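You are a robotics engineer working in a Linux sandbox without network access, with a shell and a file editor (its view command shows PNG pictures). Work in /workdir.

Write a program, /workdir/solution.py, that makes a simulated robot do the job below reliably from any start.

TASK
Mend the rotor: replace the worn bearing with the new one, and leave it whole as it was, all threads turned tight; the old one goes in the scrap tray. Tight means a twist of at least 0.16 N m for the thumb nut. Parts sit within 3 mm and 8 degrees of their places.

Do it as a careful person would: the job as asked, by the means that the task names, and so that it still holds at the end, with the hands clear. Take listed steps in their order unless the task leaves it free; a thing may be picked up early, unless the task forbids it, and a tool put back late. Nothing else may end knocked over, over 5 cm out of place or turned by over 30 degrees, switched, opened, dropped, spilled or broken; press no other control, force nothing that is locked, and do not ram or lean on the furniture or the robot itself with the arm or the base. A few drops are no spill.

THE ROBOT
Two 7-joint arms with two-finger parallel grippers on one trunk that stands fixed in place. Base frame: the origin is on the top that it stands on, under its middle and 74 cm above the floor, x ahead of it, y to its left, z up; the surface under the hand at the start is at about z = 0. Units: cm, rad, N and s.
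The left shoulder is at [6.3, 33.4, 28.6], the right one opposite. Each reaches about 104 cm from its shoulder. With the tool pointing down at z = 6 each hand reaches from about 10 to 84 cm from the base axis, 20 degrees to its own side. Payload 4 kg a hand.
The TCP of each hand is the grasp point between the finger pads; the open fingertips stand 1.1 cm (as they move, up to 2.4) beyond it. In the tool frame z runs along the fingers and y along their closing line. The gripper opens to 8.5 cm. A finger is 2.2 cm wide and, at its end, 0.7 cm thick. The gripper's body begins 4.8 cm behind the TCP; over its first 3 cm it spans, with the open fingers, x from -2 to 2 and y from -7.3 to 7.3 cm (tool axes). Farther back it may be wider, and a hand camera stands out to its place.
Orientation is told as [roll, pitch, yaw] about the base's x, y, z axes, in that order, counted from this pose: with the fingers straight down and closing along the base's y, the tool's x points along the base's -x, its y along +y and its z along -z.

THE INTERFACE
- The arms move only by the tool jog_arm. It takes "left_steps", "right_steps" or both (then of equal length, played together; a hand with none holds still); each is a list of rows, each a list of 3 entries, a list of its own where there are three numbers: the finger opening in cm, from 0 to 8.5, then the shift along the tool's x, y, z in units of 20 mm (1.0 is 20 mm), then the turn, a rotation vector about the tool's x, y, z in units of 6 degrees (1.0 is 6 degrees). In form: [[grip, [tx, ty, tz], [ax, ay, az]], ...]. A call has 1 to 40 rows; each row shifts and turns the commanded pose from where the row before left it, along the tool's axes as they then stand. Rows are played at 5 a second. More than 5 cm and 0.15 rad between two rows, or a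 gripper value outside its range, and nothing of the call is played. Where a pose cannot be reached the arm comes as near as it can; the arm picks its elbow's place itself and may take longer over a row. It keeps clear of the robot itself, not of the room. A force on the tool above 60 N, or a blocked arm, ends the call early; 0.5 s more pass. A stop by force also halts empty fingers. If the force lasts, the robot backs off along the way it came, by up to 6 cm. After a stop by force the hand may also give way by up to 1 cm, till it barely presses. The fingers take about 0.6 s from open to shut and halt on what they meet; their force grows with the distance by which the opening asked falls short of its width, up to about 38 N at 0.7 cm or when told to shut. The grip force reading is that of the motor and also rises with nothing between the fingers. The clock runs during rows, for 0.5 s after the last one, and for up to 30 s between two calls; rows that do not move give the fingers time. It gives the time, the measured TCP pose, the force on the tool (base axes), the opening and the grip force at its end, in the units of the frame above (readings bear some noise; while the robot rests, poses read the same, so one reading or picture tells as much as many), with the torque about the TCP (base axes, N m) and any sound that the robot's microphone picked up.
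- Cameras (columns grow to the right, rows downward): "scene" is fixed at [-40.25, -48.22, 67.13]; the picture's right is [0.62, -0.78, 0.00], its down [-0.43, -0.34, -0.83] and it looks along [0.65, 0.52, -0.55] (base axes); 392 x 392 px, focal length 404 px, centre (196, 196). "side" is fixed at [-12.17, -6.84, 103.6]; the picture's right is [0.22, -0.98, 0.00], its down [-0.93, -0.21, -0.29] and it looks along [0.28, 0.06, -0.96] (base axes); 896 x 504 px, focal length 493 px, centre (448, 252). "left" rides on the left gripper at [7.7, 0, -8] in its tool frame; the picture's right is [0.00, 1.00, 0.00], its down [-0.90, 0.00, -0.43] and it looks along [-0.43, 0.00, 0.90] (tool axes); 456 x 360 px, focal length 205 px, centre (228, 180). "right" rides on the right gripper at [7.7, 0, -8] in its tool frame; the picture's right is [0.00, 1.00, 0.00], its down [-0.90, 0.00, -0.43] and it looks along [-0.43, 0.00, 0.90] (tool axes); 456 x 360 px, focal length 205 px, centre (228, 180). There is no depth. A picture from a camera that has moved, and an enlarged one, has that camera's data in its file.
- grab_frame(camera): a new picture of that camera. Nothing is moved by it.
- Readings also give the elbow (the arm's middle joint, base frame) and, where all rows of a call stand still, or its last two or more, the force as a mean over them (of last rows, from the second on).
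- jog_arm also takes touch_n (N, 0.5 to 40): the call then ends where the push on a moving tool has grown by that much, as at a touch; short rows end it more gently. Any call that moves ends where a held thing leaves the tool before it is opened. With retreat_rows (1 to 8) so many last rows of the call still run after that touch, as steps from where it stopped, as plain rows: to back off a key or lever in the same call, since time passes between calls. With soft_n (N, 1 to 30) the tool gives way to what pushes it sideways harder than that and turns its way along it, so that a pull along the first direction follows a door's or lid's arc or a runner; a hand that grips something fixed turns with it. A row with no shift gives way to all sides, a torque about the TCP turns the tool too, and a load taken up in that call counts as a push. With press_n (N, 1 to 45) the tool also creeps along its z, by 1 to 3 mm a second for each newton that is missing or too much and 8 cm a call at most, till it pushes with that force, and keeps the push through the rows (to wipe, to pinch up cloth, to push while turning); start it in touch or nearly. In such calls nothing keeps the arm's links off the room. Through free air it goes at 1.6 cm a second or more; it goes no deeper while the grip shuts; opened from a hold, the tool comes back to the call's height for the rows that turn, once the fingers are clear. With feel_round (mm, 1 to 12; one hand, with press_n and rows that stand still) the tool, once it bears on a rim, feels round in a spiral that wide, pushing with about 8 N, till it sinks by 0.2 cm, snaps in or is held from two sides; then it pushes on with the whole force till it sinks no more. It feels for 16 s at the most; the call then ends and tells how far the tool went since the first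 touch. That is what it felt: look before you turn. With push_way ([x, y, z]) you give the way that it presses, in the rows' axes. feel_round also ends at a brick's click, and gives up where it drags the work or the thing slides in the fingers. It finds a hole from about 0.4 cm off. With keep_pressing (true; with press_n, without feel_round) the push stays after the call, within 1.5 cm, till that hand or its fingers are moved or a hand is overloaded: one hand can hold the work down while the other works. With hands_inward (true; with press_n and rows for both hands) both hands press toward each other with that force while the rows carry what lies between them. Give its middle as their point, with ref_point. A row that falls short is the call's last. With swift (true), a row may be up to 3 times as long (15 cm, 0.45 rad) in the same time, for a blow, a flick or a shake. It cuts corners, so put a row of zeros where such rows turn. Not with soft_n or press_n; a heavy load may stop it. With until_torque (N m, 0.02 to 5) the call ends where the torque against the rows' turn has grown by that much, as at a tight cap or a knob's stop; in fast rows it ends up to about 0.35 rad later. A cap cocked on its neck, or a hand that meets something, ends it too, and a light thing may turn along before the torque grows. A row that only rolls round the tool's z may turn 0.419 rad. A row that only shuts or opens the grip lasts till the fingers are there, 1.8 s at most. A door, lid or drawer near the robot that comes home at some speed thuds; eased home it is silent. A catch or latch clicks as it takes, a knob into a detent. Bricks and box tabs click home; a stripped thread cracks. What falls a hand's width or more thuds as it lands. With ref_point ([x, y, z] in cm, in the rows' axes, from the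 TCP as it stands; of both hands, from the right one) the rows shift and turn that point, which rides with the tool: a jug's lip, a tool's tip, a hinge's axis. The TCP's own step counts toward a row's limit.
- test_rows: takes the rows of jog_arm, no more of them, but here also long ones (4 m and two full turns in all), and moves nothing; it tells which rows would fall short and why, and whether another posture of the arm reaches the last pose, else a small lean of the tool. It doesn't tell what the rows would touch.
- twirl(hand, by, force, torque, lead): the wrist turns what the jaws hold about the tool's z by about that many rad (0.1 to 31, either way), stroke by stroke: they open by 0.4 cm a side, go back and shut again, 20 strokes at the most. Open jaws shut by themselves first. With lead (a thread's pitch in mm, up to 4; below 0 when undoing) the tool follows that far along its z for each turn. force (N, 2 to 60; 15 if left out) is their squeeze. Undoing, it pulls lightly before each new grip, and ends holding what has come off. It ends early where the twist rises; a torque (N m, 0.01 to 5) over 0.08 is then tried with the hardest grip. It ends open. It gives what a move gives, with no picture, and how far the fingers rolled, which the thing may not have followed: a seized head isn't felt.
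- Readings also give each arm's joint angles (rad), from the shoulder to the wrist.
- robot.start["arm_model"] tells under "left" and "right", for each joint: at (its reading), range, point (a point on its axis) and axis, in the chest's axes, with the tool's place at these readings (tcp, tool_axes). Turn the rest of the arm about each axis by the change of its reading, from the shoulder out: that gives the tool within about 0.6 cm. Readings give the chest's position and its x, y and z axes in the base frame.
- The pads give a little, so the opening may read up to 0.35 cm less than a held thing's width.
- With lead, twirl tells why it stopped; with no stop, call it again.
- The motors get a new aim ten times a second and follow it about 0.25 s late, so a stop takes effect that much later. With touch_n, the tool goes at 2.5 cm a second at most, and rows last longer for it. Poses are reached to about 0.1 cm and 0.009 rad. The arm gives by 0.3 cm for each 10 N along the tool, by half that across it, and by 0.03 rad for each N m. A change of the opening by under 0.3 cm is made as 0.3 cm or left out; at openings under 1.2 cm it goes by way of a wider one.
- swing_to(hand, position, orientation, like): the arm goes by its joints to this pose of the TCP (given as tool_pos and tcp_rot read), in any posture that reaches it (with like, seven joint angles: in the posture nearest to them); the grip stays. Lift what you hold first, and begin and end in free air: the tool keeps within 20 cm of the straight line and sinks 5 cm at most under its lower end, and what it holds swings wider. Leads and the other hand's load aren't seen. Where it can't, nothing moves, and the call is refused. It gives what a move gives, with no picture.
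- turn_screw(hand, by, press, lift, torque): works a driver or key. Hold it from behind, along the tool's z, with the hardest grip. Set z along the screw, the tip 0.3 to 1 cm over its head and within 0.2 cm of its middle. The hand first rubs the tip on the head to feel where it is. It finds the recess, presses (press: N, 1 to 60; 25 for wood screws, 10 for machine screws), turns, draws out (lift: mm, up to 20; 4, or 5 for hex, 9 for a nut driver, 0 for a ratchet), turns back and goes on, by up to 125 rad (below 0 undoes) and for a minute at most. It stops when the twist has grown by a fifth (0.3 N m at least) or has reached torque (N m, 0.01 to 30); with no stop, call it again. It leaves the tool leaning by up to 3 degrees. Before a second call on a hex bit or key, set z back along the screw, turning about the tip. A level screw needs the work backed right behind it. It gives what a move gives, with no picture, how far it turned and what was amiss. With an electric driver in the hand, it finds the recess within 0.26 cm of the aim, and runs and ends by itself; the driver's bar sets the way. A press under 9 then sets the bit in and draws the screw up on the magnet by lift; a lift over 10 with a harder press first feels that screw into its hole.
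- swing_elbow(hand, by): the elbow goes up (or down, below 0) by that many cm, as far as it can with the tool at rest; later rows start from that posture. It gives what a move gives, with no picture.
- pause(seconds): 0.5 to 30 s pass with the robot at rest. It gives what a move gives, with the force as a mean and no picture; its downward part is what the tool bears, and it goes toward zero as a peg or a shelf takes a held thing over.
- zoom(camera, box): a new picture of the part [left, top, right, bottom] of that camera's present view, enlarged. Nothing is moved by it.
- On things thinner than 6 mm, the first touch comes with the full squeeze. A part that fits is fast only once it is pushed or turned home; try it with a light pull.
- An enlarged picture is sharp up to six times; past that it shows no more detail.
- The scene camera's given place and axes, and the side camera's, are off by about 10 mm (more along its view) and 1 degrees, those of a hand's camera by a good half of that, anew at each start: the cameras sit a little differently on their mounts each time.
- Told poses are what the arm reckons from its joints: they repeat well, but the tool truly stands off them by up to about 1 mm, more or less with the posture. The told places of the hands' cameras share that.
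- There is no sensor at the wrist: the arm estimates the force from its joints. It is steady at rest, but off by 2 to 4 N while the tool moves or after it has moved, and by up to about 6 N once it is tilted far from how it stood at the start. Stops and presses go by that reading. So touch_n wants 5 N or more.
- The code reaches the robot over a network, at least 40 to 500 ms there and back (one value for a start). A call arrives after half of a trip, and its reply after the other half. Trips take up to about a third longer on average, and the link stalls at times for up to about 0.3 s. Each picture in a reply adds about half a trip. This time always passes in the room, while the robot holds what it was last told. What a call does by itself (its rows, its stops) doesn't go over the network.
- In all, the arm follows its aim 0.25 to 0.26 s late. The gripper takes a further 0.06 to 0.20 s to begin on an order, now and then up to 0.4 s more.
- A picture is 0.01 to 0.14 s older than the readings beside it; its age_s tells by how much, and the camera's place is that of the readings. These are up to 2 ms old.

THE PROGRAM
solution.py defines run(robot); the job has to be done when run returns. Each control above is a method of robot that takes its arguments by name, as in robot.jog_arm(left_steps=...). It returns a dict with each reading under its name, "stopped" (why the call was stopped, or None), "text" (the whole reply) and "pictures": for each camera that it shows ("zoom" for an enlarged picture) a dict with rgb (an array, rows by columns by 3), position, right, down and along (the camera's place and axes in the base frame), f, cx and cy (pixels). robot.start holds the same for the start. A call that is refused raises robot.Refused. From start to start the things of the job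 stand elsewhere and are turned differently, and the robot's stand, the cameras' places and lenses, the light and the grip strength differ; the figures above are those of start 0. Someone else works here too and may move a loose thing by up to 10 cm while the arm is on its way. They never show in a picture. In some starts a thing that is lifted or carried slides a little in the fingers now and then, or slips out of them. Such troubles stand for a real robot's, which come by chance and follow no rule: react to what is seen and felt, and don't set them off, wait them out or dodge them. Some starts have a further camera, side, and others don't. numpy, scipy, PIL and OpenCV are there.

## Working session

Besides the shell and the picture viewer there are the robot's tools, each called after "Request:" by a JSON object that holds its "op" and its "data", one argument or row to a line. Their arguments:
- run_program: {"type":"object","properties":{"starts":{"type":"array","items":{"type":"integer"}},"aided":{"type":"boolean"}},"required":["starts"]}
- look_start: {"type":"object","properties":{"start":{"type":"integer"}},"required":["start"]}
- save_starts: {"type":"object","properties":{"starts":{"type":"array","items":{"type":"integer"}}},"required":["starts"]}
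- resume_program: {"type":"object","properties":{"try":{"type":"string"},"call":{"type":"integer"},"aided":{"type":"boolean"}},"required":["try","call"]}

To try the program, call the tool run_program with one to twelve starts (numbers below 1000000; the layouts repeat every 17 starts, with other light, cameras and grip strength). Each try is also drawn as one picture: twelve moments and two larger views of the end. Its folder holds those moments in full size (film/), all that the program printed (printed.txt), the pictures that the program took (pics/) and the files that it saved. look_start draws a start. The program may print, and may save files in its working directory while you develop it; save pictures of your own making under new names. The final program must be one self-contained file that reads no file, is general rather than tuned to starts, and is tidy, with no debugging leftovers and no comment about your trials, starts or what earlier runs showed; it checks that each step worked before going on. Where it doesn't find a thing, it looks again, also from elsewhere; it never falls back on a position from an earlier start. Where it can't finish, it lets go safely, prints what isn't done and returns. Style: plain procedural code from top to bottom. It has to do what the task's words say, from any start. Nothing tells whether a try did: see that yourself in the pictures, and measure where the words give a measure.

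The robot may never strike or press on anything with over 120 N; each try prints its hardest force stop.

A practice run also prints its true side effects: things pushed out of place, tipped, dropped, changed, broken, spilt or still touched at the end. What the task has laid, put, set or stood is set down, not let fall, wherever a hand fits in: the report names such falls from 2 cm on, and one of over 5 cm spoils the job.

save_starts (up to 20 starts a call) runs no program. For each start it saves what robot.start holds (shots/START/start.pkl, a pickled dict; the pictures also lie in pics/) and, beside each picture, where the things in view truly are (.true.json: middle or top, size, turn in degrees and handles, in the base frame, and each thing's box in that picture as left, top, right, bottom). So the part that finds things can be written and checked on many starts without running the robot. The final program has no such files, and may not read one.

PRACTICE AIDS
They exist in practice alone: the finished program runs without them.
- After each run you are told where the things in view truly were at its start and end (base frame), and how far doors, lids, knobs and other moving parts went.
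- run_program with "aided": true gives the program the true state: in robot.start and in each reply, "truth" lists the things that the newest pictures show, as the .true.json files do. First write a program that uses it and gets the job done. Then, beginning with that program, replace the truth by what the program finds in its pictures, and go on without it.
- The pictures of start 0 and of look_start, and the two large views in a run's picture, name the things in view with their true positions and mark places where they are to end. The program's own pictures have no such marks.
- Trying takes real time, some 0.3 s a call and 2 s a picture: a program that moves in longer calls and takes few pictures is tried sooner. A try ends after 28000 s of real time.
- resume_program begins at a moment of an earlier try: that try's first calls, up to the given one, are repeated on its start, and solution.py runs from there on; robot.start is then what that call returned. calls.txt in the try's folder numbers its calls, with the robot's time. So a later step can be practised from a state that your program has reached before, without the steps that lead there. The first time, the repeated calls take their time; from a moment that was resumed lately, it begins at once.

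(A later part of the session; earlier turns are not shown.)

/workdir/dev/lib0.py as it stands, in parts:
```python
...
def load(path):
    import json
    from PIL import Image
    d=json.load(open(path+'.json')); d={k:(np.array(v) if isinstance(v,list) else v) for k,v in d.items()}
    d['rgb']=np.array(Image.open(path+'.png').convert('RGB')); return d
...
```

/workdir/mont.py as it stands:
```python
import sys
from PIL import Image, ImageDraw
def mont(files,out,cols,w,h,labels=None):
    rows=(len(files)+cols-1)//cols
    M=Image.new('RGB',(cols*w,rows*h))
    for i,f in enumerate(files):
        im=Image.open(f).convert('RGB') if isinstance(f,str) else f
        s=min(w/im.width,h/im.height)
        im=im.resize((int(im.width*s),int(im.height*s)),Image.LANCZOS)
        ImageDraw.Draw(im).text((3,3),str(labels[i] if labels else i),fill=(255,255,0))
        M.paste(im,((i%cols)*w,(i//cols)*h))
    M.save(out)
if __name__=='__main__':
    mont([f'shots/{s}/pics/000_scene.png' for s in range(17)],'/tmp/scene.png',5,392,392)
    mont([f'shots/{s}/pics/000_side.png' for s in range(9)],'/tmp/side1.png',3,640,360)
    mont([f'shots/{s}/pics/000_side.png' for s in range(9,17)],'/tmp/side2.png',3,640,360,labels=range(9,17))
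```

```bash
cd /workdir; cat > dev/lay.py <<'E'
import json,glob,pickle,numpy as np,os
np.set_printoptions(precision=1,suppress=True,linewidth=220)
def things(n):
    T={}
    for m in (n,n+17,n+34):
      for f in glob.glob(f'/workdir/shots/{m}/pics/*.true.json'):
        for t in json.load(open(f)):
            if 'centre' in t: T.setdefault(t['name'],t)
    for r in sorted(glob.glob(f'/workdir/runs/01*_start{n}/job.pkl')):
        for k,t in pickle.load(open(r,'rb')).get('truth',{}).items():
            if 'centre' in t: T.setdefault(k,t)
    return T
if __name__=='__main__':
  for n in range(17):
    T=things(n)
    st=pickle.load(open(f'/workdir/shots/{n}/start.pkl','rb'))
    S=np.array(T['wash arm']['centre'][:2]); L=T.get('leaflet')
    print(n,'S',S,'wy',T['wash arm']['yaw'],'ry',T['rinse arm']['yaw'],'new',np.array(T['new bearing']['centre'][:2]),'tray',np.array(T['scrap tray']['centre'][:2]),T['scrap tray']['yaw'],'leaf',L and (np.array(L['centre'][:2]),L['yaw'],L['size']), sorted(set(T)-{'wash arm','rinse arm','new bearing','scrap tray','leaflet','spacer','slide ring','thumb nut','worn bearing'}))
    print('    scene',np.array(st['pictures']['scene']['position']),'side',np.array(st['pictures']['side']['position']) if 'side' in st['pictures'] else None,'L',np.array(st['left_tool_pos']),'R',np.array(st['right_tool_pos']),'bases',np.array(st['arm_model']['left']['point'][0]),np.array(st['arm_model']['right']['point'][0]),np.array(st['chest position']))
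E
python3 dev/lay.py
```

```text
0 S [ 9.8 -5. ] wy -90.0 ry -65.0 new [  7.6 -20.1] tray [24.9 25.9] -76.0 leaf (array([47.8,  3. ]), -95.0, [42.0, 19.3, 26.5]) ['lid', 'soda crystals tub']
    scene [-40.2 -48.2  67.1] side [-12.2  -6.8 103.6] L [36.  10.8 42. ] R [ 37.7 -26.4  34.7] bases [  6.   33.  -12.8] [  6.  -33.  -12.8] [ 0.   0.  28.6]
1 S [ 9.8 -5. ] wy -90.0 ry -65.0 new [ 19.3 -12.6] tray [13.1 13.4] -64.0 leaf (array([52.1, -0.1]), -90.0, [42.0, 19.3, 26.5]) ['lid', 'soda crystals tub']
    scene [ -4.   -6.4 109.1] side [ 46.2  -3.7 143.1] L [36.7  8.2 40.9] R [ 49.6 -40.9  33.7] bases [  6.   33.  -12.8] [  6.  -33.  -12.8] [-0.   0.  28.6]
2 S [ 9.8 -5. ] wy -90.0 ry -65.0 new [18.4  3.4] tray [18.  21.9] -106.0 leaf (array([49. ,  2.1]), -81.0, [42.0, 19.3, 26.5]) ['lid', 'soda crystals tub']
    scene [-33.4 -80.6  87.2] side [-16.7   8.2 134.6] L [32.6 18.8 40.8] R [ 36.3 -10.   41.2] bases [  6.   33.  -12.8] [  6.  -33.  -12.8] [ 0.  -0.  28.6]
3 S [ 10.5 -24.9] wy -45.0 ry -20.0 new [ 33.1 -32.7] tray [ 16.9 -10.1] 177.0 leaf (array([44.3, -5.4]), -49.0, [42.0, 19.3, 26.5]) ['lid', 'soda crystals tub']
    scene [ 31.    1.8 102.9] side [ 27.7 -91.7  74.7] L [54.3 -2.6 33. ] R [ 38.2 -49.7  37. ] bases [  6.   33.  -12.8] [  6.  -33.  -12.8] [-0.   0.  28.6]
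4 S [ 9.8 -5. ] wy -90.0 ry -65.0 new [  5.  -15.3] tray [21.3 28. ] -79.0 leaf (array([48.3, -3. ]), -90.0, [42.0, 19.3, 26.5]) ['lid', 'soda crystals tub']
    scene [-43.6 -70.2 104. ] side [ -4.5  -6.5 109.5] L [34.2 15.7 41.9] R [ 48.3 -25.1  33.1] bases [  6.   33.  -12.8] [  6.  -33.  -12.8] [ 0.   0.  28.6]
5 S [ 9.8 -5. ] wy -90.0 ry -65.0 new [ 32.3 -21.4] tray [25.  20.1] -58.0 leaf (array([50.2, -0.7]), -91.0, [42.0, 19.3, 26.5]) ['lid']
    scene [-15.4   8.6 133.9] side [ 40.9 -13.5 100.2] L [54.   6.5 33. ] R [ 38.9 -24.7  37.6] bases [  6.   33.  -12.8] [  6.  -33.  -12.8] [ 0.   0.  28.6]
6 S [15.2 10. ] wy 90.0 ry 115.0 new [-0.2  9.5] tray [  4.2 -15.8] 101.0 leaf (array([-22.6,  -2.6]), 78.0, [42.0, 19.3, 26.5]) []
    scene [57.6 42.6 96.4] side [ 50.2   6.  142.6] L [37.7 50.9 39.9] R [37.6 -0.1 29.9] bases [  6.   33.  -12.8] [  6.  -33.  -12.8] [-0.  -0.  28.6]
7 S [9.8 5. ] wy -90.0 ry -65.0 new [ 27.5 -18.5] tray [23.6 25.1] -127.0 leaf (array([50. , -6.7]), -97.0, [42.0, 19.3, 26.5]) []
    scene [-42.2 -41.7  68.3] side [-10.8  16.7 105.5] L [41.  35.7 40.6] R [37.2 -5.2 39.8] bases [  6.   33.  -12.8] [  6.  -33.  -12.8] [-0.   0.  28.6]
8 S [ 9.8 -5. ] wy -90.0 ry -65.0 new [ 18.6 -20.7] tray [22.1 17.8] -95.0 leaf (array([52.1,  6.9]), -91.0, [42.0, 19.3, 26.5]) ['lid', 'soda crystals tub']
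    scene [ -5.   -2.4 104. ] side [ 46.8  -2.4 137.1] L [45.4  7.5 34.5] R [ 36.  -28.7  34. ] bases [  6.   33.  -12.8] [  6.  -33.  -12.8] [-0.  -0.  28.6]
9 S [15.2  0. ] wy 90.0 ry 115.0 new [ 11.2 -11.4] tray [  0.4 -15.9] 83.0 leaf (array([-17.2,   1.2]), 89.0, [42.0, 19.3, 26.5]) []
    scene [-18.6  41.4  78.7] side [ 52.3 -20.8 106.8] L [53.8 -7.6 29.9] R [ 40.1 -44.6  41.6] bases [  6.   33.  -12.8] [  6.  -33.  -12.8] [-0.   0.  28.6]
10 S [9.8 5. ] wy -90.0 ry -65.0 new [22.9  1.5] tray [26.1 31.1] -128.0 leaf (array([49.8,  9.3]), -91.0, [42.0, 19.3, 26.5]) ['lid', 'soda crystals tub']
    scene [-19.  -25.4  86.2] side [-33.1  13.  130.9] L [30.3 45.1 41.3] R [37.6  1.6 34.9] bases [  6.   33.  -12.8] [  6.  -33.  -12.8] [-0.   0.  28.6]
11 S [ 9.8 -5. ] wy -90.0 ry -65.0 new [ 30.7 -11.8] tray [19.1 25. ] -124.0 leaf (array([50.5, -9.5]), -95.0, [42.0, 19.3, 26.5]) []
    scene [-42.9 -43.5  63.9] side [-13.2  21.9 101.6] L [33.8 16.5 40.7] R [ 35.1 -13.4  38.8] bases [  6.   33.  -12.8] [  6.  -33.  -12.8] [-0.  -0.  28.6]
12 S [ 3.4 17.8] wy -135.0 ry -133.0 new [ 3.5 -8.3] tray [31.6 32.6] -149.0 leaf (array([36.5,  1.2]), -147.0, [42.0, 19.3, 26.5]) ['lid', 'soda crystals tub']
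    scene [-52.2  11.5  70.1] side [ 41.9  42.2 100.9] L [38.3 49.7 36.7] R [37.6  1.9 34.5] bases [  6.   33.  -12.8] [  6.  -33.  -12.8] [ 0.  -0.  28.6]
13 S [9.8 0. ] wy -90.0 ry -65.0 new [ 22.  -21.3] tray [28.7 26.5] -66.0 leaf (array([50.5, -7.4]), -89.0, [42.0, 19.3, 26.5]) ['lid', 'soda crystals tub']
    scene [  52.5 -148.1   54.5] side [-12.8  49.5  90.9] L [41.5 19.9 37.4] R [ 36.  -11.   41.8] bases [  6.   33.  -12.8] [  6.  -33.  -12.8] [-0.  -0.  28.6]
14 S [ 9.8 -5. ] wy -90.0 ry -65.0 new [ 16.  -18.8] tray [27.8 19.6] -68.0 leaf (array([50.6,  3.4]), -89.0, [42.0, 19.3, 26.5]) ['lid', 'soda crystals tub']
    scene [-26.   46.9  79.7] side [-17.4 -18.8 136.3] L [36.9  7.3 34.4] R [ 35.8 -28.9  39.4] bases [  6.   33.  -12.8] [  6.  -33.  -12.8] [-0.  -0.  28.6]
15 S [9.8 5. ] wy -90.0 ry -65.0 new [ 18.7 -21.1] tray [21.2 33.6] -90.0 leaf (array([51.4,  9.2]), -88.0, [42.0, 19.3, 26.5]) ['lid', 'soda crystals tub']
    scene [-33.4 -39.1  73.5] side [-15.   23.2  99.4] L [32.4 32.7 42.6] R [37.6  1.7 34.8] bases [  6.   33.  -12.8] [  6.  -33.  -12.8] [ 0.  -0.  28.6]
16 S [10.2 -5. ] wy 90.0 ry 115.0 new [14.8  6.6] tray [  3.1 -19.3] 85.0 leaf (array([-18.5,   7.3]), 99.0, [42.0, 19.3, 26.5]) []
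    scene [ 78.  -53.9  89.4] side [ 41.4   3.3 114.8] L [54.3 -0.6 34.9] R [ 38.3 -51.5  42.1] bases [  6.   33.  -12.8] [  6.  -33.  -12.8] [ 0.  -0.  28.6]
```

```bash
cd /workdir; python3 - <<'E'
import sys; sys.path.insert(0,'dev')
from lay import *
def rot(a): a=np.radians(a); return np.array([[np.cos(a),-np.sin(a)],[np.sin(a),np.cos(a)]])
for n in range(17):
    T=things(n); S=np.array(T['wash arm']['centre'][:2]); a=-(T['wash arm']['yaw']+90); R=rot(a)
    W=lambda p:R@(np.array(p[:2])-S)
    st=pickle.load(open(f'/workdir/shots/{n}/start.pkl','rb'))
    w=lambda y:(y+a+180)%360-180
    tub=T.get('soda crystals tub') or T.get('lid')
    print(f'{n:2d} stand',W([0,0]),a,'new',W(T['new bearing']['centre']),'tray',W(T['scrap tray']['centre']),w(T['scrap tray']['yaw']),'leaf',W(T['leaflet']['centre']),w(T['leaflet']['yaw']),'tub',tub and (W(tub['centre']),tub['centre'][2],tub['size']),'L',W(st['left_tool_pos']),'R',W(st['right_tool_pos']))
E
python3 - <<'E'
import sys; sys.path.insert(0,'/workdir')
from mont import mont
from PIL import Image
import glob
ims=[]
for r in ['025_start109','025_start108','024_start105','025_start118']:
    f=sorted(glob.glob(f'/workdir/runs/{r}/film/*')); 
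    ims+= [Image.open(f[6]),Image.open(f[-1])]
mont(ims,'/tmp/a.png',3,640,400)
E
```

```text
 0 stand [-9.8  5. ] -0.0 new [ -2.2 -15.1] tray [15.1 30.9] -76.0 leaf [38.  8.] -95.0 tub (array([ 40.5, -50. ]), 5.4, [11.0, 11.0, 10.7]) L [26.2 15.8] R [ 27.9 -21.4]
 1 stand [-9.8  5. ] -0.0 new [ 9.5 -7.6] tray [ 3.3 18.4] -64.0 leaf [42.3  4.9] -90.0 tub (array([ 40.5, -50. ]), 5.4, [11.0, 11.0, 10.7]) L [26.9 13.2] R [ 39.8 -35.9]
 2 stand [-9.8  5. ] -0.0 new [8.6 8.4] tray [ 8.2 26.9] -106.0 leaf [39.2  7.1] -81.0 tub (array([ 40.5, -50. ]), 5.4, [11.0, 11.0, 10.7]) L [22.8 23.8] R [26.5 -5. ]
 3 stand [10.2 25. ] -45.0 new [ 10.5 -21.5] tray [15.   5.9] 132.0 leaf [ 37.7 -10.1] -94.0 tub (array([ 40.5, -50. ]), 5.4, [11.0, 11.0, 10.7]) L [ 46.7 -15.2] R [  2.  -37.1]
 4 stand [-9.8  5. ] -0.0 new [ -4.8 -10.3] tray [11.5 33. ] -79.0 leaf [38.5  2. ] -90.0 tub (array([ 40.5, -50. ]), 5.4, [11.0, 11.0, 10.7]) L [24.4 20.7] R [ 38.5 -20.1]
 5 stand [-9.8  5. ] -0.0 new [ 22.5 -16.4] tray [15.2 25.1] -58.0 leaf [40.4  4.3] -91.0 tub (array([ 40.5, -50. ]), 10.6, [11.8, 11.8, 1.0]) L [44.2 11.5] R [ 29.1 -19.7]
 6 stand [15.2 10. ] -180.0 new [15.4  0.5] tray [11.  25.8] -79.0 leaf [37.8 12.6] -102.0 tub None L [-22.5 -40.9] R [-22.4  10.1]
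 7 stand [-9.8 -5. ] -0.0 new [ 17.7 -23.5] tray [13.8 20.1] -127.0 leaf [ 40.2 -11.7] -97.0 tub None L [31.2 30.7] R [ 27.4 -10.2]
 8 stand [-9.8  5. ] -0.0 new [  8.8 -15.7] tray [12.3 22.8] -95.0 leaf [42.3 11.9] -91.0 tub (array([ 40.5, -50. ]), 5.4, [11.0, 11.0, 10.7]) L [35.6 12.6] R [ 26.2 -23.7]
 9 stand [15.2  0. ] -180.0 new [ 4.  11.4] tray [14.8 15.9] -97.0 leaf [32.4 -1.2] -91.0 tub None L [-38.6   7.6] R [-25.   44.6]
10 stand [-9.8 -5. ] -0.0 new [13.1 -3.5] tray [16.3 26.1] -128.0 leaf [40.   4.3] -91.0 tub (array([ 40.5, -50. ]), 5.4, [11.0, 11.0, 10.7]) L [20.5 40.1] R [27.8 -3.4]
11 stand [-9.8  5. ] -0.0 new [20.9 -6.8] tray [ 9.3 30. ] -124.0 leaf [40.7 -4.5] -95.0 tub None L [24.  21.5] R [25.3 -8.4]
12 stand [ 10.2 -15. ] 45.0 new [ 18.5 -18.4] tray [ 9.5 30.4] -104.0 leaf [35.1 11.7] -102.0 tub (array([ 40.5, -50. ]), 5.4, [11.0, 11.0, 10.7]) L [ 2.1 47.2] R [35.4 12.9]
13 stand [-9.8  0. ] -0.0 new [ 12.2 -21.3] tray [18.9 26.5] -66.0 leaf [40.7 -7.4] -89.0 tub (array([ 40.5, -50. ]), 5.4, [11.0, 11.0, 10.7]) L [31.7 19.9] R [ 26.2 -11. ]
14 stand [-9.8  5. ] -0.0 new [  6.2 -13.8] tray [18.  24.6] -68.0 leaf [40.8  8.4] -89.0 tub (array([ 40.5, -50. ]), 5.4, [11.0, 11.0, 10.7]) L [27.1 12.3] R [ 26.  -23.9]
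15 stand [-9.8 -5. ] -0.0 new [  8.9 -26.1] tray [11.4 28.6] -90.0 leaf [41.6  4.2] -88.0 tub (array([ 40.5, -50. ]), 5.4, [11.0, 11.0, 10.7]) L [22.6 27.7] R [27.8 -3.3]
16 stand [10.2 -5. ] -180.0 new [ -4.6 -11.6] tray [ 7.1 14.3] -95.0 leaf [ 28.7 -12.3] -81.0 tub None L [-44.1  -4.4] R [-28.1  46.5]
```

View /tmp/a.png

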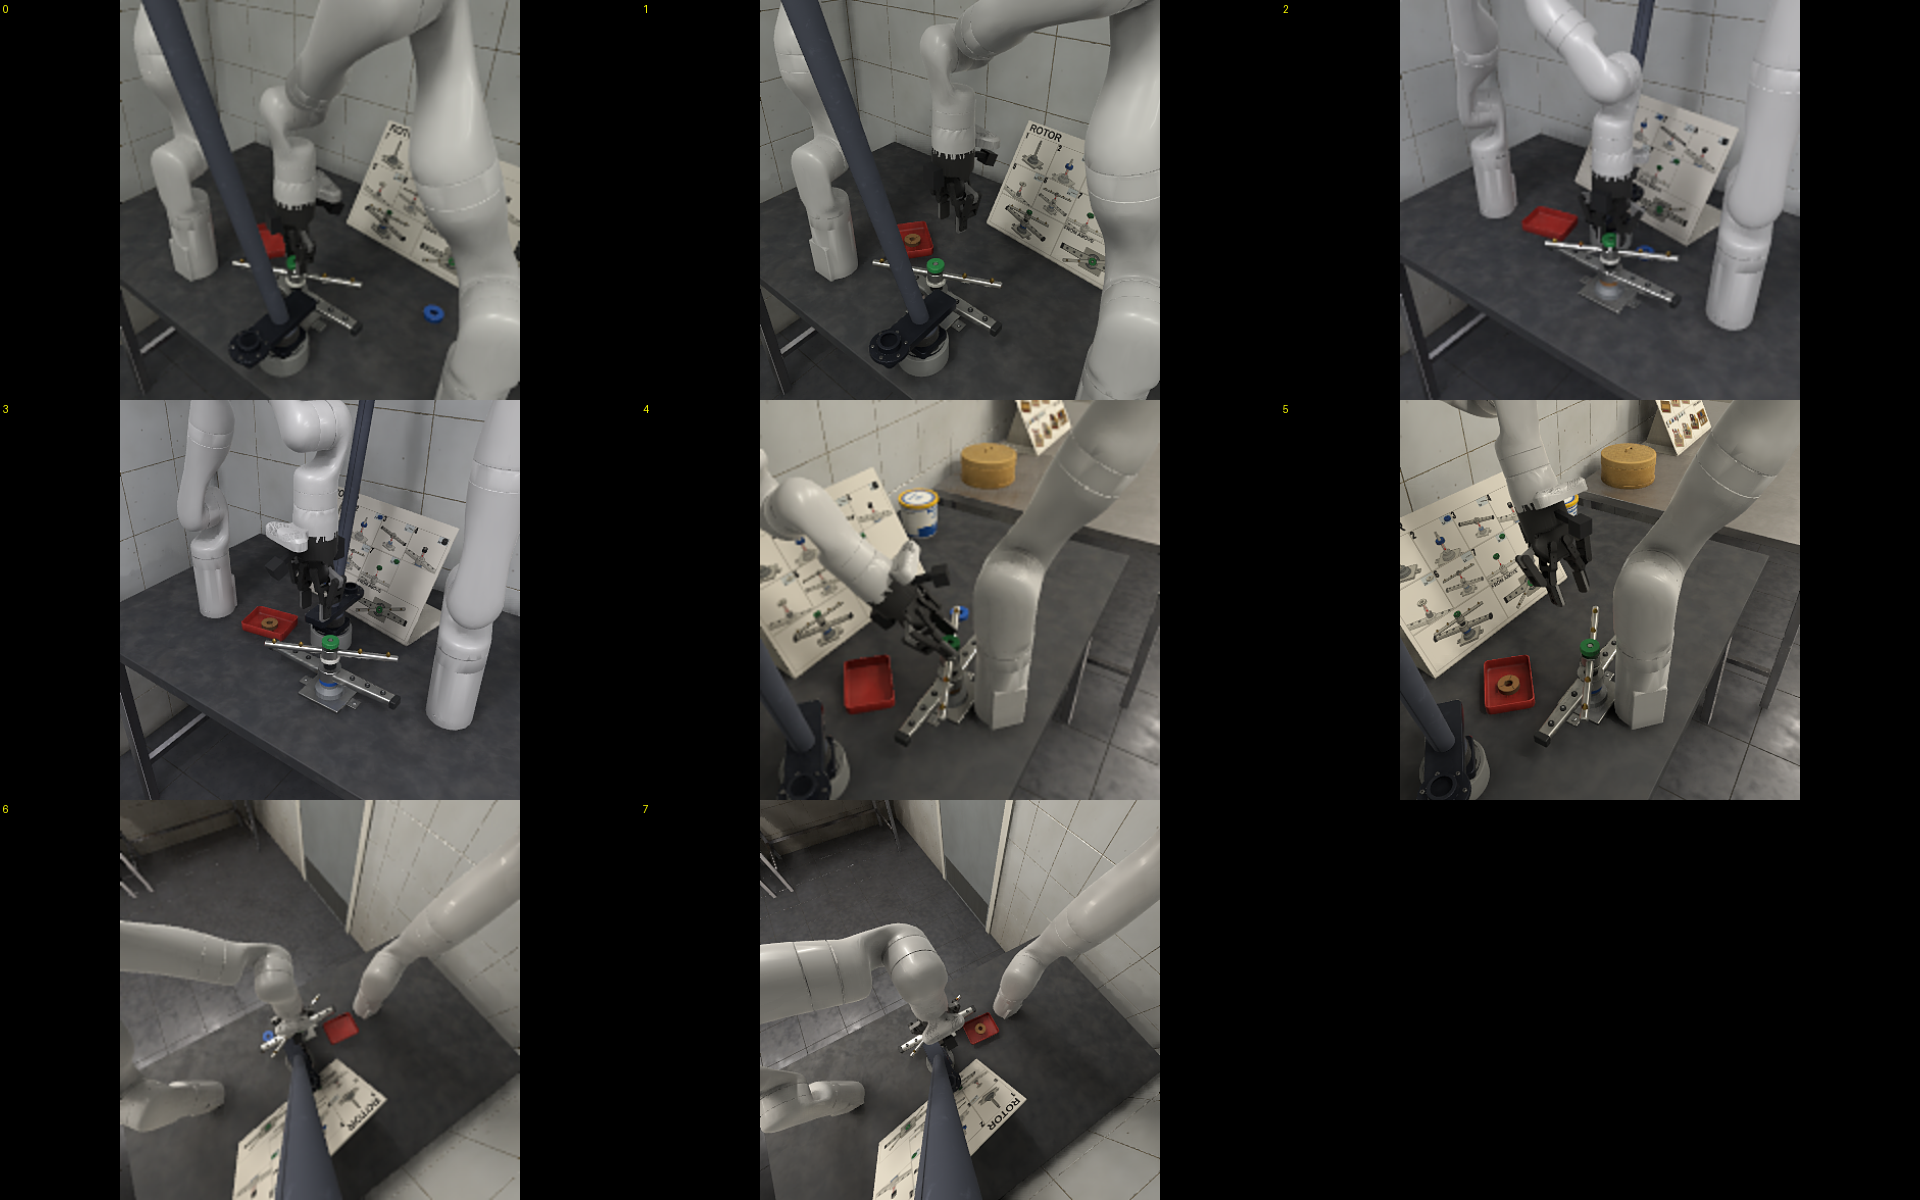

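```bash
cd /workdir; diff <(cat dev/src_026pre/*.py) main.py | head -80; cat dev/ld.py; cat dev/ed.py; python3 - <<'E'
import pickle
st=pickle.load(open('/workdir/shots/0/start.pkl','rb'))
print({k:(v if k not in('pictures','text','arm_model') else '...') for k,v in st.items()})
print(st['arm_model']['right'])
print({k:v for k,v in st['pictures']['right'].items() if k!='rgb'})
E
```

```text
402a403,412
> def spheres_at(pos, axes, opening, hold):
>     """The middles, for each of many poses, and the radii of spheres that fill out the hand and what it holds."""
>     spheres = hand_spheres(opening)
>     if hold:
>         load = part_spheres(hold.name, -hold.skew)
>         load[:, :3] = hold.offset + load[:, :3] @ attitude(0, hold.tilt)
>         spheres = np.vstack([spheres, load])
>     return pos[:, None] + spheres[:, :3] @ axes.transpose(0, 2, 1), spheres[:, 3]
> 
> 
472,476c482
<     spheres = hand_spheres(opening)
<     if hold:
<         load = part_spheres(hold.name, -hold.skew)
<         load[:, :3] = hold.offset + load[:, :3] @ attitude(0, hold.tilt)
<         spheres = np.vstack([spheres, load])
---
>     points, radii = spheres_at(pos, axes, opening, hold)
478,479c484
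<     points = np.hstack([pos[:, None] + spheres[:, :3] @ axes.transpose(0, 2, 1), forearm])
<     radii = np.append(spheres[:, 3], np.full(5, 4.5))
---
>     points, radii = np.hstack([points, forearm]), np.append(radii, np.full(5, 4.5))
546,547c551,552
<         costs = pose_costs(job, route[:, :3], attitude(route[:, 3], route[:, 4]), job.held.width if job.held else 5.5,
<                            job.held)
---
>         sweep = route[:, :3], attitude(route[:, 3], route[:, 4]), job.held.width if job.held else 5.5, job.held
>         costs = pose_costs(job, *sweep)
549d553
<         overhang = max(beyond(job.table, route)[0].max(), 0) if job.held else 0
551c555,559
<             ranked.append((worst + 2 * excess.mean() + 0.2 * overhang + 0.04 * len(route), route))
---
>             points, radii = spheres_at(*sweep)
>             rooms = (gaps(job, points, []) - radii).min(1)
>             squeeze = min(rooms[0], rooms[-1], 1.5) - min(rooms.min(), 1.5)
>             overhang = max(beyond(job.table, route)[0].max(), 0) if job.held else 0
>             ranked.append((worst + 2 * excess.mean() + 10 * squeeze + 0.2 * overhang + 0.04 * len(route), route))
import pickle, json, glob, re, sys
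import numpy as np
from PIL import Image
sys.path.insert(0,'/workdir')
for n in ('a_head','b_see','c_plan','d_job'): exec(open(f'/workdir/src/{n}.py').read())
np.set_printoptions(precision=2,suppress=True,linewidth=200)
def ldjob(run):
    d=pickle.load(open(f'/workdir/runs/{run}/job.pkl','rb')); return SimpleNamespace(**d)
def ldview(job,run,num):
    f=glob.glob(f'/workdir/runs/{run}/pics/{num:03d}_*.png')[0] if isinstance(num,int) else num
    p=json.load(open(f[:-4]+'.json')); p['rgb']=np.array(Image.open(f).convert('RGB'))
    cam=f[:-4].split('_')[-1]
    return make_view(job,p,job.hand if cam=='zoom' else cam)
def sub(path, old, new, count=1):
    s=open(path).read()
    assert s.count(old)>=1, (path, old)
    assert count!=1 or s.count(old)==1, ('multi', old)
    open(path,'w').write(s.replace(old,new))
def func(path, name, new):
    s=open(path).read()
    i=s.index(f'def {name}('); j=s.find('\n\n\n',i)
    if j<0: j=len(s)-1
    open(path,'w').write(s[:i]+new.strip('\n')+s[j:])
A,B,C,D=[f'/workdir/src/{n}.py' for n in ('a_head','b_see','c_plan','d_job')]
T='/workdir/dev/tail.py'
{'stopped': None, 'text': '...', 'clock': 0.0, 'left_tool_pos': [36.01, 10.82, 41.95], 'left_tcp_rot': [0.0, 0.0, 0.0], 'left_contact_force': [0.0, 0.0, 0.0], 'left_moment': [0.0, 0.0, 0.0], 'left_width': 8.52, 'left_grasp_force': 0.0, 'left_joint angles': [0.59, 0.145, -0.052, 1.342, 0.009, 1.655, 2.499], 'left_elbow': [11.29, 30.09, 70.21], 'right_tool_pos': [37.72, -26.36, 34.67], 'right_tcp_rot': [0.0, -0.002, -0.002], 'right_contact_force': [0.0, 0.0, 0.0], 'right_moment': [0.0, 0.0, 0.0], 'right_width': 8.52, 'right_grasp_force': 0.0, 'right_joint angles': [2.112, -0.546, 1.281, 1.726, 0.522, 1.583, 2.272], 'right_elbow': [17.8, -50.79, 64.9], 'chest position': [0.0, 0.01, 28.58],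 'chest axes': [[1.0, 0.0, 0.0], [0.0, 1.0, 0.0], [0.0, 0.0, 1.0]], 'pictures': '...', 'arm_model': '...'}
{'at': [2.11115, -0.54542, 1.28107, 1.72631, 0.52098, 1.58336, 2.27277], 'range': [[-3.05433, 3.05433], [-2.19911, 2.19911], [-3.05433, 3.05433], [0.03491, 2.53073], [-3.05433, 3.05433], [-2.04204, 2.04204], [-3.05433, 3.05433]], 'point': [[6.0, -33.0, -12.83], [6.46, -32.72, 0.0], [12.62, -41.75, 17.99], [17.81, -50.76, 36.29], [30.86, -34.5, 36.9], [37.69, -26.41, 37.05], [37.7, -26.39, 20.3]], 'axis': [[0.0, 0.0, 1.0], [-0.8575, -0.5145, 0.0], [-0.2669, 0.4449, -0.8549], [-0.6665, 0.5555, 0.4972], [-0.6464, -0.7629, -0.014], [-0.763, 0.6464, -0.0006], [-0.0014, -0.0007, 1.0]], 'slides': [False, False, False, False, False, False, False], 'tcp': [37.72, -26.38, 6.1], 'tool_axes': [[-1.0, 0.0009, -0.0014], [0.0009, 1.0, 0.0007], [0.0014, 0.0007, -1.0]]}
{'position': array([ 30.06, -26.37,  42.76]), 'right': array([0.0021, 1.    , 0.0021]), 'down': array([ 0.9016, -0.0028,  0.4325]), 'along': array([ 4.325e-01,  9.000e-04, -9.016e-01]), 'f': 204.6, 'cx': 228.0, 'cy': 180.0, 'age_s': 0.028}
```

```bash
cd /workdir; cat runs/02[45]*/log.txt runs/019*/log.txt | grep "test:\|!! \|REFUSED" | sed 's/^ *[0-9.]* #[0-9]* *//; s/[0-9]\+\(\.[0-9]*\)\?/N/g' | cut -c1-150 | sort | uniq -c | sort -rn | head -24; python3 - <<'E'
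import sys; sys.path.insert(0,'/workdir')
from mont import mont
from PIL import Image, ImageDraw
import pickle, numpy as np
sys.path.insert(0,'/workdir/dev')
from lay import things
ims=[]
for n,c in [(1,'side'),(13,'scene'),(13,'side'),(2,'scene')]:
    st=pickle.load(open(f'/workdir/shots/{n}/start.pkl','rb')); p=st['pictures'][c]; S=np.array(things(n)['wash arm']['centre'])*[1,1,0]
    k=960/p['rgb'].shape[1] if c=='side' else 540/p['rgb'].shape[0]
    im=Image.fromarray(p['rgb']); im=im.resize((int(im.width*k),int(im.height*k))); d=ImageDraw.Draw(im)
    A=np.column_stack([p['right'],p['down'],p['along']])
    def px(q):
        l=(np.array(q)+S-p['position'])@A; return tuple(k*(np.array([p['cx'],p['cy']])+p['f']*l[:2]/l[2]))
    for x in range(-20,61,10):
        for y in range(-70,71,10):
            u=px([x,y,0]); d.ellipse([u[0]-1.5,u[1]-1.5,u[0]+1.5,u[1]+1.5],fill=(255,0,0) if x==0 or y==0 else (255,255,0) if x==50 or abs(y)==50 else (0,255,255))
    ims.append(im)
mont(ims,'/tmp/a.png',2,960,540)
E
```

```text
    384 !! jog_arm ['head pan, tilt: [-N, N]']
     98 test: (row N: the arm would meet the other arm; short by N cm and N rad; another posture of the arm reaches th
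     48 test: (row N: the arm would meet the other arm; short by N cm and N rad; another posture of the arm reaches the 
     27 !! jog_arm ['stopped in row N (left hand): the torque grew by the amount asked; the commanded pose is now the measured one']
     17 test: (row N: the arm would meet the other arm; short by N cm and N rad; another posture of the arm reaches the
     16 test: (row N: the arm would meet the robot's body; short by N cm and N rad; another posture of the arm reaches
     15 !! jog_arm ['stopped in row N (right hand): the torque grew by the amount asked; the commanded pose is now the measured one']
      9 test: (row N: the arm would meet the robot's body; short by N cm and N rad; another posture of the arm reaches t
      7 test: (row N: the arm would meet the robot's body; short by N cm and N rad; no clear posture reaches the last po
      7 test: (row N: the arm would meet the other arm; short by N cm and N rad; no clear posture reaches the last pose 
      5 test: (row N: the arm would meet the robot's body; short by N cm and N rad; no clear posture reaches the last
      5 test: (row N: the arm would meet the other arm; short by N cm and N rad; no clear posture reaches the last pose
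      5 test: (row N: the arm would meet the other arm; short by N cm and N rad; no clear posture reaches the last pos
      4 !! jog_arm ['stopped in row N (left hand): the held thing left the tool; the commanded pose is now the measured one']
      4 !! jog_arm ['left hand out of reach, approached as far as the arm can: row N (row N: the arm would meet the other arm; short by N cm and N rad)']
      2 test: (row N: the arm would meet the other arm; short by N cm and N rad; no clear posture reaches the last po
      2 !! jog_arm ['the left tool went since the first touch: [N, N, -N]']
      2 !! jog_arm ['right hand out of reach, approached as far as the arm can: row N (row N: the arm would meet the other arm; short by N cm and N rad)']
      2 !! jog_arm ['right hand out of reach, approached as far as the arm can: row N (row N: joint N at its end (N is at the shoulder); short by N cm and N r
      2 !! jog_arm ["left hand out of reach, approached as far as the arm can: row N (row N: the arm would meet the robot's body; short by N cm and N rad)"]
      1 test: (row N: the arm would meet the robot's body; short by N cm and N rad; another posture of the arm reaches 
      1 !! jog_arm ['the right tool went since the first touch: [N, -N, -N]', 'stopped in row N (right hand): it sank and bears again, or is held from two sid
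      1 !! jog_arm ['the right tool went since the first touch: [-N, -N, -N]']
      1 !! jog_arm ['the left tool went since the first touch: [N, N, -N]', 'stopped in row N (left hand): it sank and bears again, or is held from two sides;
```

View /tmp/a.png

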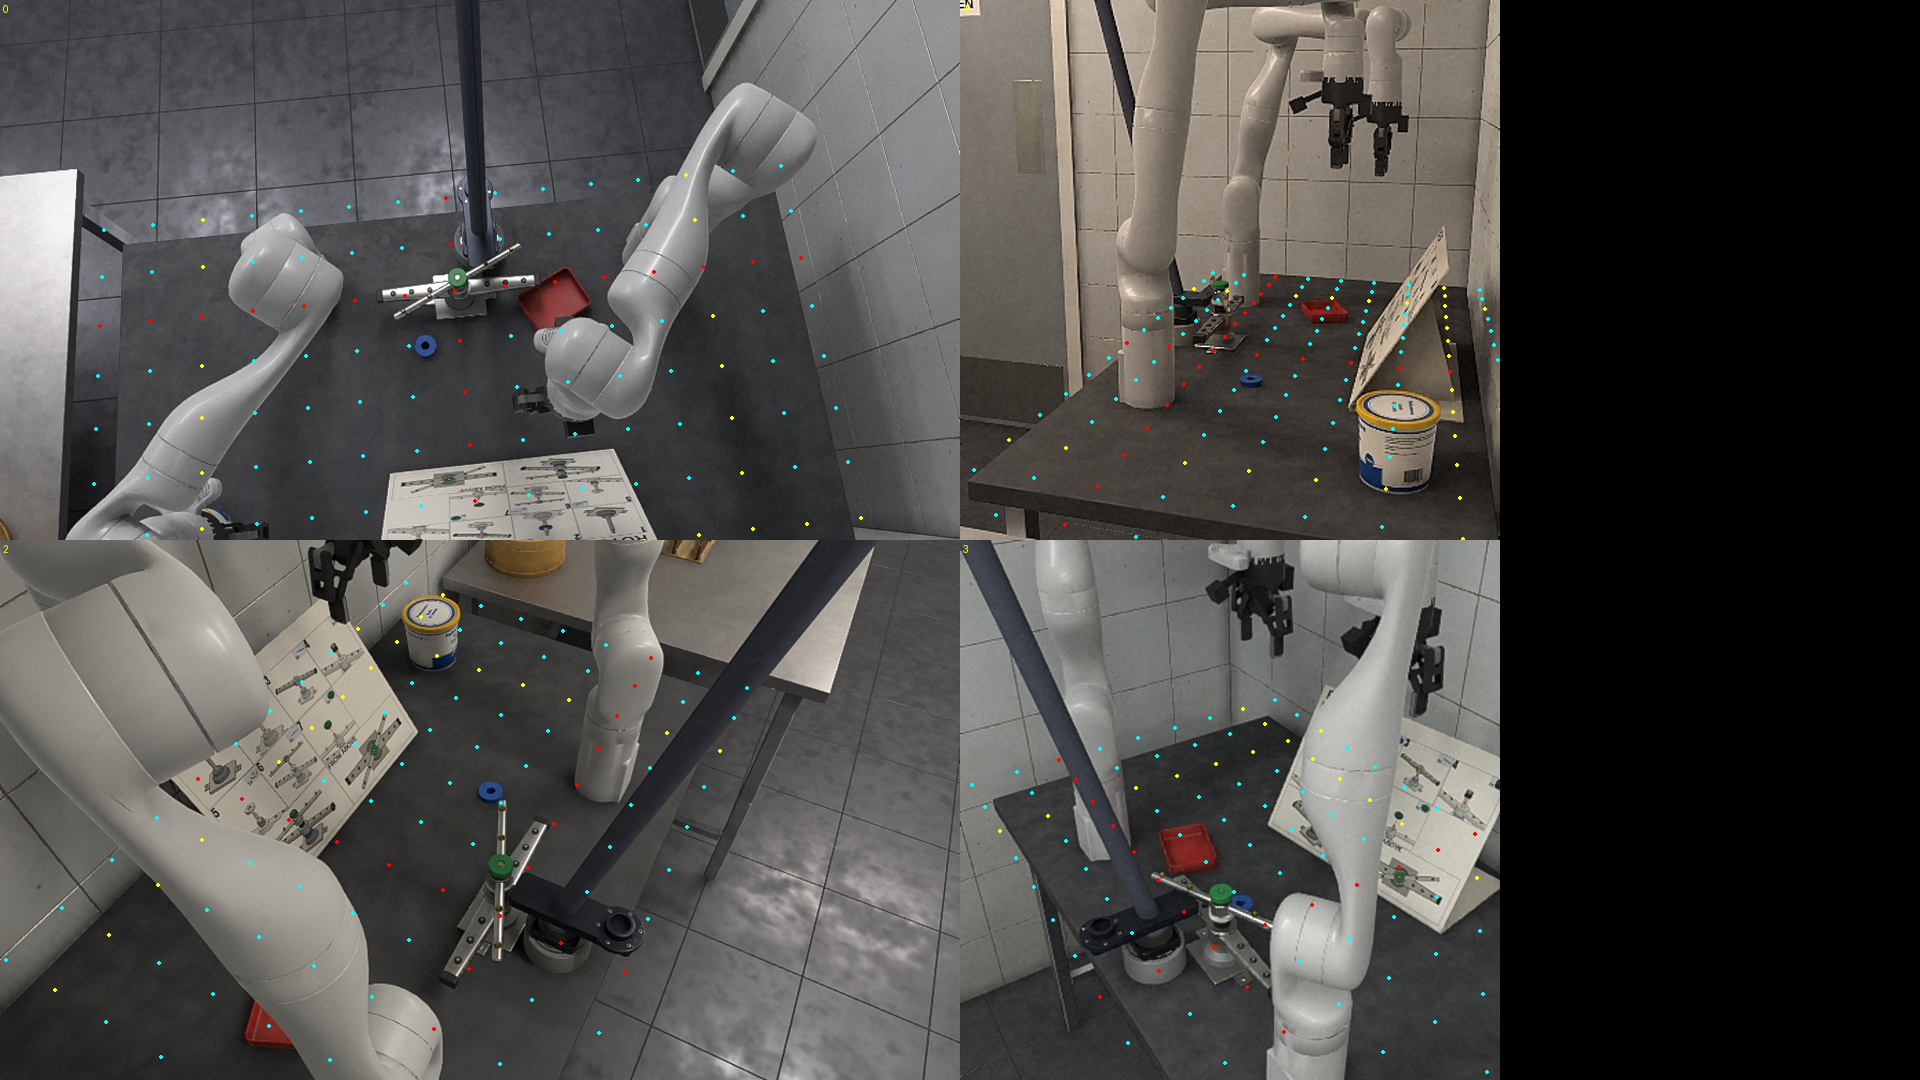

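```bash
cd /workdir; for r in runs/02[45]*; do s=${r#*start}; echo "$r L$((s%17)) other=$(grep -c 'test:.*other arm' $r/log.txt) body=$(grep -c "test:.*body" $r/log.txt) $(grep change_hands $r/log.txt | head -1 | sed 's/.*change_hands//')"; done | sort -t L -k2 -n | column -c 200; sed -n 60,64p runs/025_start131/calls.txt | cut -c1-400; grep -h "test:" -A3 runs/025_start131/log.txt | cut -c1-200 | head -40; cat dev/ds008.py | head -40
```

```text
60 66.8 s jog_arm
61 67.6 s jog_arm
62 67.7 s grab_frame
63 68.5 s test_rows
64 68.9 s test_rows
  67.6 #71          test: (row 16: the arm would meet the other arm; short by 0.0 cm and 0.07 rad; no clear posture reaches the last pos
  67.6 #73     choose_strokes() -> None <hold thumb nut t0 a0 s0> [102.88 252.88]
  74.3 #76       approach(<hold wash arm t0 a3.8 s0>, [ 3.44 17.84  7.3 ], [46.], [rotor], 99) -> 46.00 q=[ 1.85  0.52  0.28  1.56 -0.16  1.08 -0.73]
  74.3 #77       approach(<hold wash arm t0 a3.8 s0>, [23.44 15.84  2.6 ], [30.], [wash arm]) -> 30.00 q=[ 1.85  0.52  0.28  1.56 -0.16  1.08 -0.73]
--
  95.2 #99            test: (row 3: the arm would meet the other arm; short by 3.2 cm and 0.0 rad; another posture of the arm reaches the 
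  95.2 #100           test: (row 3: the arm would meet the other arm; short by 3.2 cm and 0.0 rad; another posture of the arm reaches the 
  95.2 #101           test: (row 3: the arm would meet the other arm; short by 3.2 cm and 0.0 rad; another posture of the arm reaches the 
  95.2 #102           test: (row 3: the arm would meet the other arm; short by 3.3 cm and 0.035 rad; another posture of the arm reaches th
  95.2 #103           test: (row 3: the arm would meet the other arm; short by 3.3 cm and 0.017 rad; another posture of the arm reaches th
  95.2 #104           test: (row 3: the arm would meet the other arm; short by 3.3 cm and 0.0 rad; another posture of the arm reaches the 
  95.2 #105           test: (row 3: the arm would meet the other arm; short by 2.9 cm and 0.0 rad; another posture of the arm reaches the 
  95.2 #106           test: (row 3: the arm would meet the other arm; short by 2.9 cm and 0.0 rad; another posture of the arm reaches the 
  95.2 #107           test: (row 3: the arm would meet the other arm; short by 2.9 cm and 0.017 rad; another posture of the arm reaches th
  95.2 #108           test: (row 4: the arm would meet the other arm; short by 2.9 cm and 0.0 rad; another posture of the arm reaches the 
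  95.2 #109           test: (row 3: the arm would meet the other arm; short by 2.9 cm and 0.017 rad; another posture of the arm reaches th
  95.2 #110           test: (row 4: the arm would meet the other arm; short by 2.9 cm and 0.052 rad; another posture of the arm reaches th
  95.2 #111           test: (row 4: the arm would meet the other arm; short by 2.6 cm and 0.035 rad; another posture of the arm reaches th
  95.2 #112           test: (row 4: the arm would meet the other arm; short by 2.8 cm and 0.07 rad; another posture of the arm reaches the
  95.2 #113           test: (row 4: the arm would meet the other arm; short by 2.8 cm and 0.0 rad; another posture of the arm reaches the 
  95.2 #114           test: (row 4: the arm would meet the other arm; short by 2.7 cm and 0.052 rad; another posture of the arm reaches th
  95.2 #115           test: (row 4: the arm would meet the other arm; short by 2.9 cm and 0.035 rad; another posture of the arm reaches th
  95.2 #116           test: (row 5: the arm would meet the other arm; short by 2.7 cm and 0.0 rad; another posture of the arm reaches the 
  95.2 #117           test: (row 4: the arm would meet the other arm; short by 2.6 cm and 0.052 rad; another posture of the arm reaches th
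  95.2 #118           test: (row 5: the arm would meet the other arm; short by 2.7 cm and 0.0 rad; another posture of the arm reaches the 
  95.2 #119           test: (row 5: the arm would meet the other arm; short by 2.7 cm and 0.017 rad; another posture of the arm reaches th
  95.2 #120           test: (row 5: the arm would meet the other arm; short by 2.4 cm and 0.07 rad; another posture of the arm reaches the
  95.2 #121           test: (row 5: the arm would meet the robot's body; short by 2.6 cm and 0.0 rad; another posture of the arm reaches t
  95.2 #122           test: (row 5: the arm would meet the robot's body; short by 2.5 cm and 0.017 rad; another posture of the arm reaches
  95.2 #123           test: (row 5: the arm would meet the other arm; short by 2.4 cm and 0.07 rad; another posture of the arm reaches the
  95.2 #124           test: (row 6: the arm would meet the robot's body; short by 2.7 cm and 0.0 rad; another posture of the arm reaches t
  95.2 #125           test: (row 6: the arm would meet the robot's body; short by 2.5 cm and 0.017 rad; another posture of the arm reaches
  95.2 #126           test: (row 6: the arm would meet the robot's body; short by 3.2 cm and 0.105 rad; another posture of the arm reaches
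  95.2 #127           test: (row 7: the arm would meet the robot's body; short by 3.9 cm and 0.0 rad; another posture of the arm reaches t
  95.2 #128           test: (row 7: the arm would meet the robot's body; short by 3.2 cm and 0.035 rad; another posture of the arm reaches
  95.2 #128      approach(<hold slide ring t0 a0 s0>, [-6.56 25.84  0.8 ], <(24,)>, [slide ring]) -> None q=[ 1.5   0.58 -0.19  1.45  0.12  1.12  2.22]
 103.3 #131      approach(<hold slide ring t0 a0 s0>, [ 3.44 17.84 10.1 ], <(24,)>, [rotor], 99) -> 225.00 q=[ 1.5   0.58 -0.19  1.45  0.12  1.12  2.22]
 103.3 #132           test: (row 5: the arm would meet the robot's body; short by 6.9 cm and 0.052 rad; another posture of the arm reaches
 103.3 #133           test: (row 5: the arm would meet the robot's body; short by 6.9 cm and 0.087 rad; another posture of the arm reaches
 103.3 #134           test: (row 5: the arm would meet the robot's body; short by 7.0 cm and 0.157 rad; another posture of the arm reaches
import sys; sys.path.insert(0,'/workdir/dev'); sys.path.insert(0,'/workdir')
from lib0 import *
import cv2
TOP=dict(nut=.8,rinse=1.0,ring=.4,spacer=1.0,wash=1.3,worn=.6,new=.6)
S=(9.81,-4.99)
D=[(125,'rinse',S,11.1),(130,'rinse',S,15.8),(141,'ring',S,9.7),(145,'ring',S,15.1),(157,'spacer',S,8.3),(161,'spacer',S,15.7),(172,'wash',S,6.0),(177,'wash',S,16.0),(188,'worn',S,4.1),(192,'worn',S,15.3),
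(204,'new',(7.6,-20.1),.6),(209,'new',(7.6,-20.1),4.6),(213,'new',(9.8,-5.1),15.3),(222,'wash',(18.4,6.1),1.3),(226,'wash',(18.5,6.0),5.25),(231,'wash',(9.8,-5.1),16.0),(239,'spacer',(30.5,-2.9),1.0),(244,'spacer',(30.5,-2.8),5.0),(248,'spacer',(9.8,-4.9),15.7),
(257,'ring',(30.6,-10.9),.4),(261,'ring',(30.7,-10.9),4.4),(265,'ring',(9.8,-5.1),15.1),(274,'rinse',(24.5,.1),1.0),(278,'rinse',(24.5,.1),5.0),(282,'rinse',(9.8,-5.1),15.65),(291,'nut',(30.5,-18.9),.9),(295,'nut',(30.6,-18.9),4.9),(366,'nut',S,13.15)]
def get(i): return load(f'/workdir/runs/008_start0/pics/{i}_zoom')
def fix(pic,x):
    A=np.array([pic['right'],pic['down'],pic['along']]).T
    B=A@Rot.from_rotvec(x[3:]).as_matrix()
    return dict(pic,position=pic['position']+A@x[:3],right=B[:,0],down=B[:,1],along=B[:,2])
def plan(pic,c,z,half,res):
    g=np.arange(-half,half+res/2,res); X,Y=np.meshgrid(c[0]+g,c[1]+g)
    uv=(proj(pic,np.stack([X,Y,0*X+z],-1))-.5).astype(np.float32)
    return cv2.remap(pic['rgb'],uv[...,0],uv[...,1],cv2.INTER_CUBIC)
if __name__=='__main__':
    from mont import mont
    from PIL import Image
    ims=[Image.fromarray(plan(get(i),c,z+TOP[n],3.2,.02)) for i,n,c,z in D]
    mont(ims,'/tmp/a.png',7,280,280,labels=[f'{d[0]} {d[1]}' for d in D])
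    print(get(125)['rgb'].shape)bash: column: command not found
```

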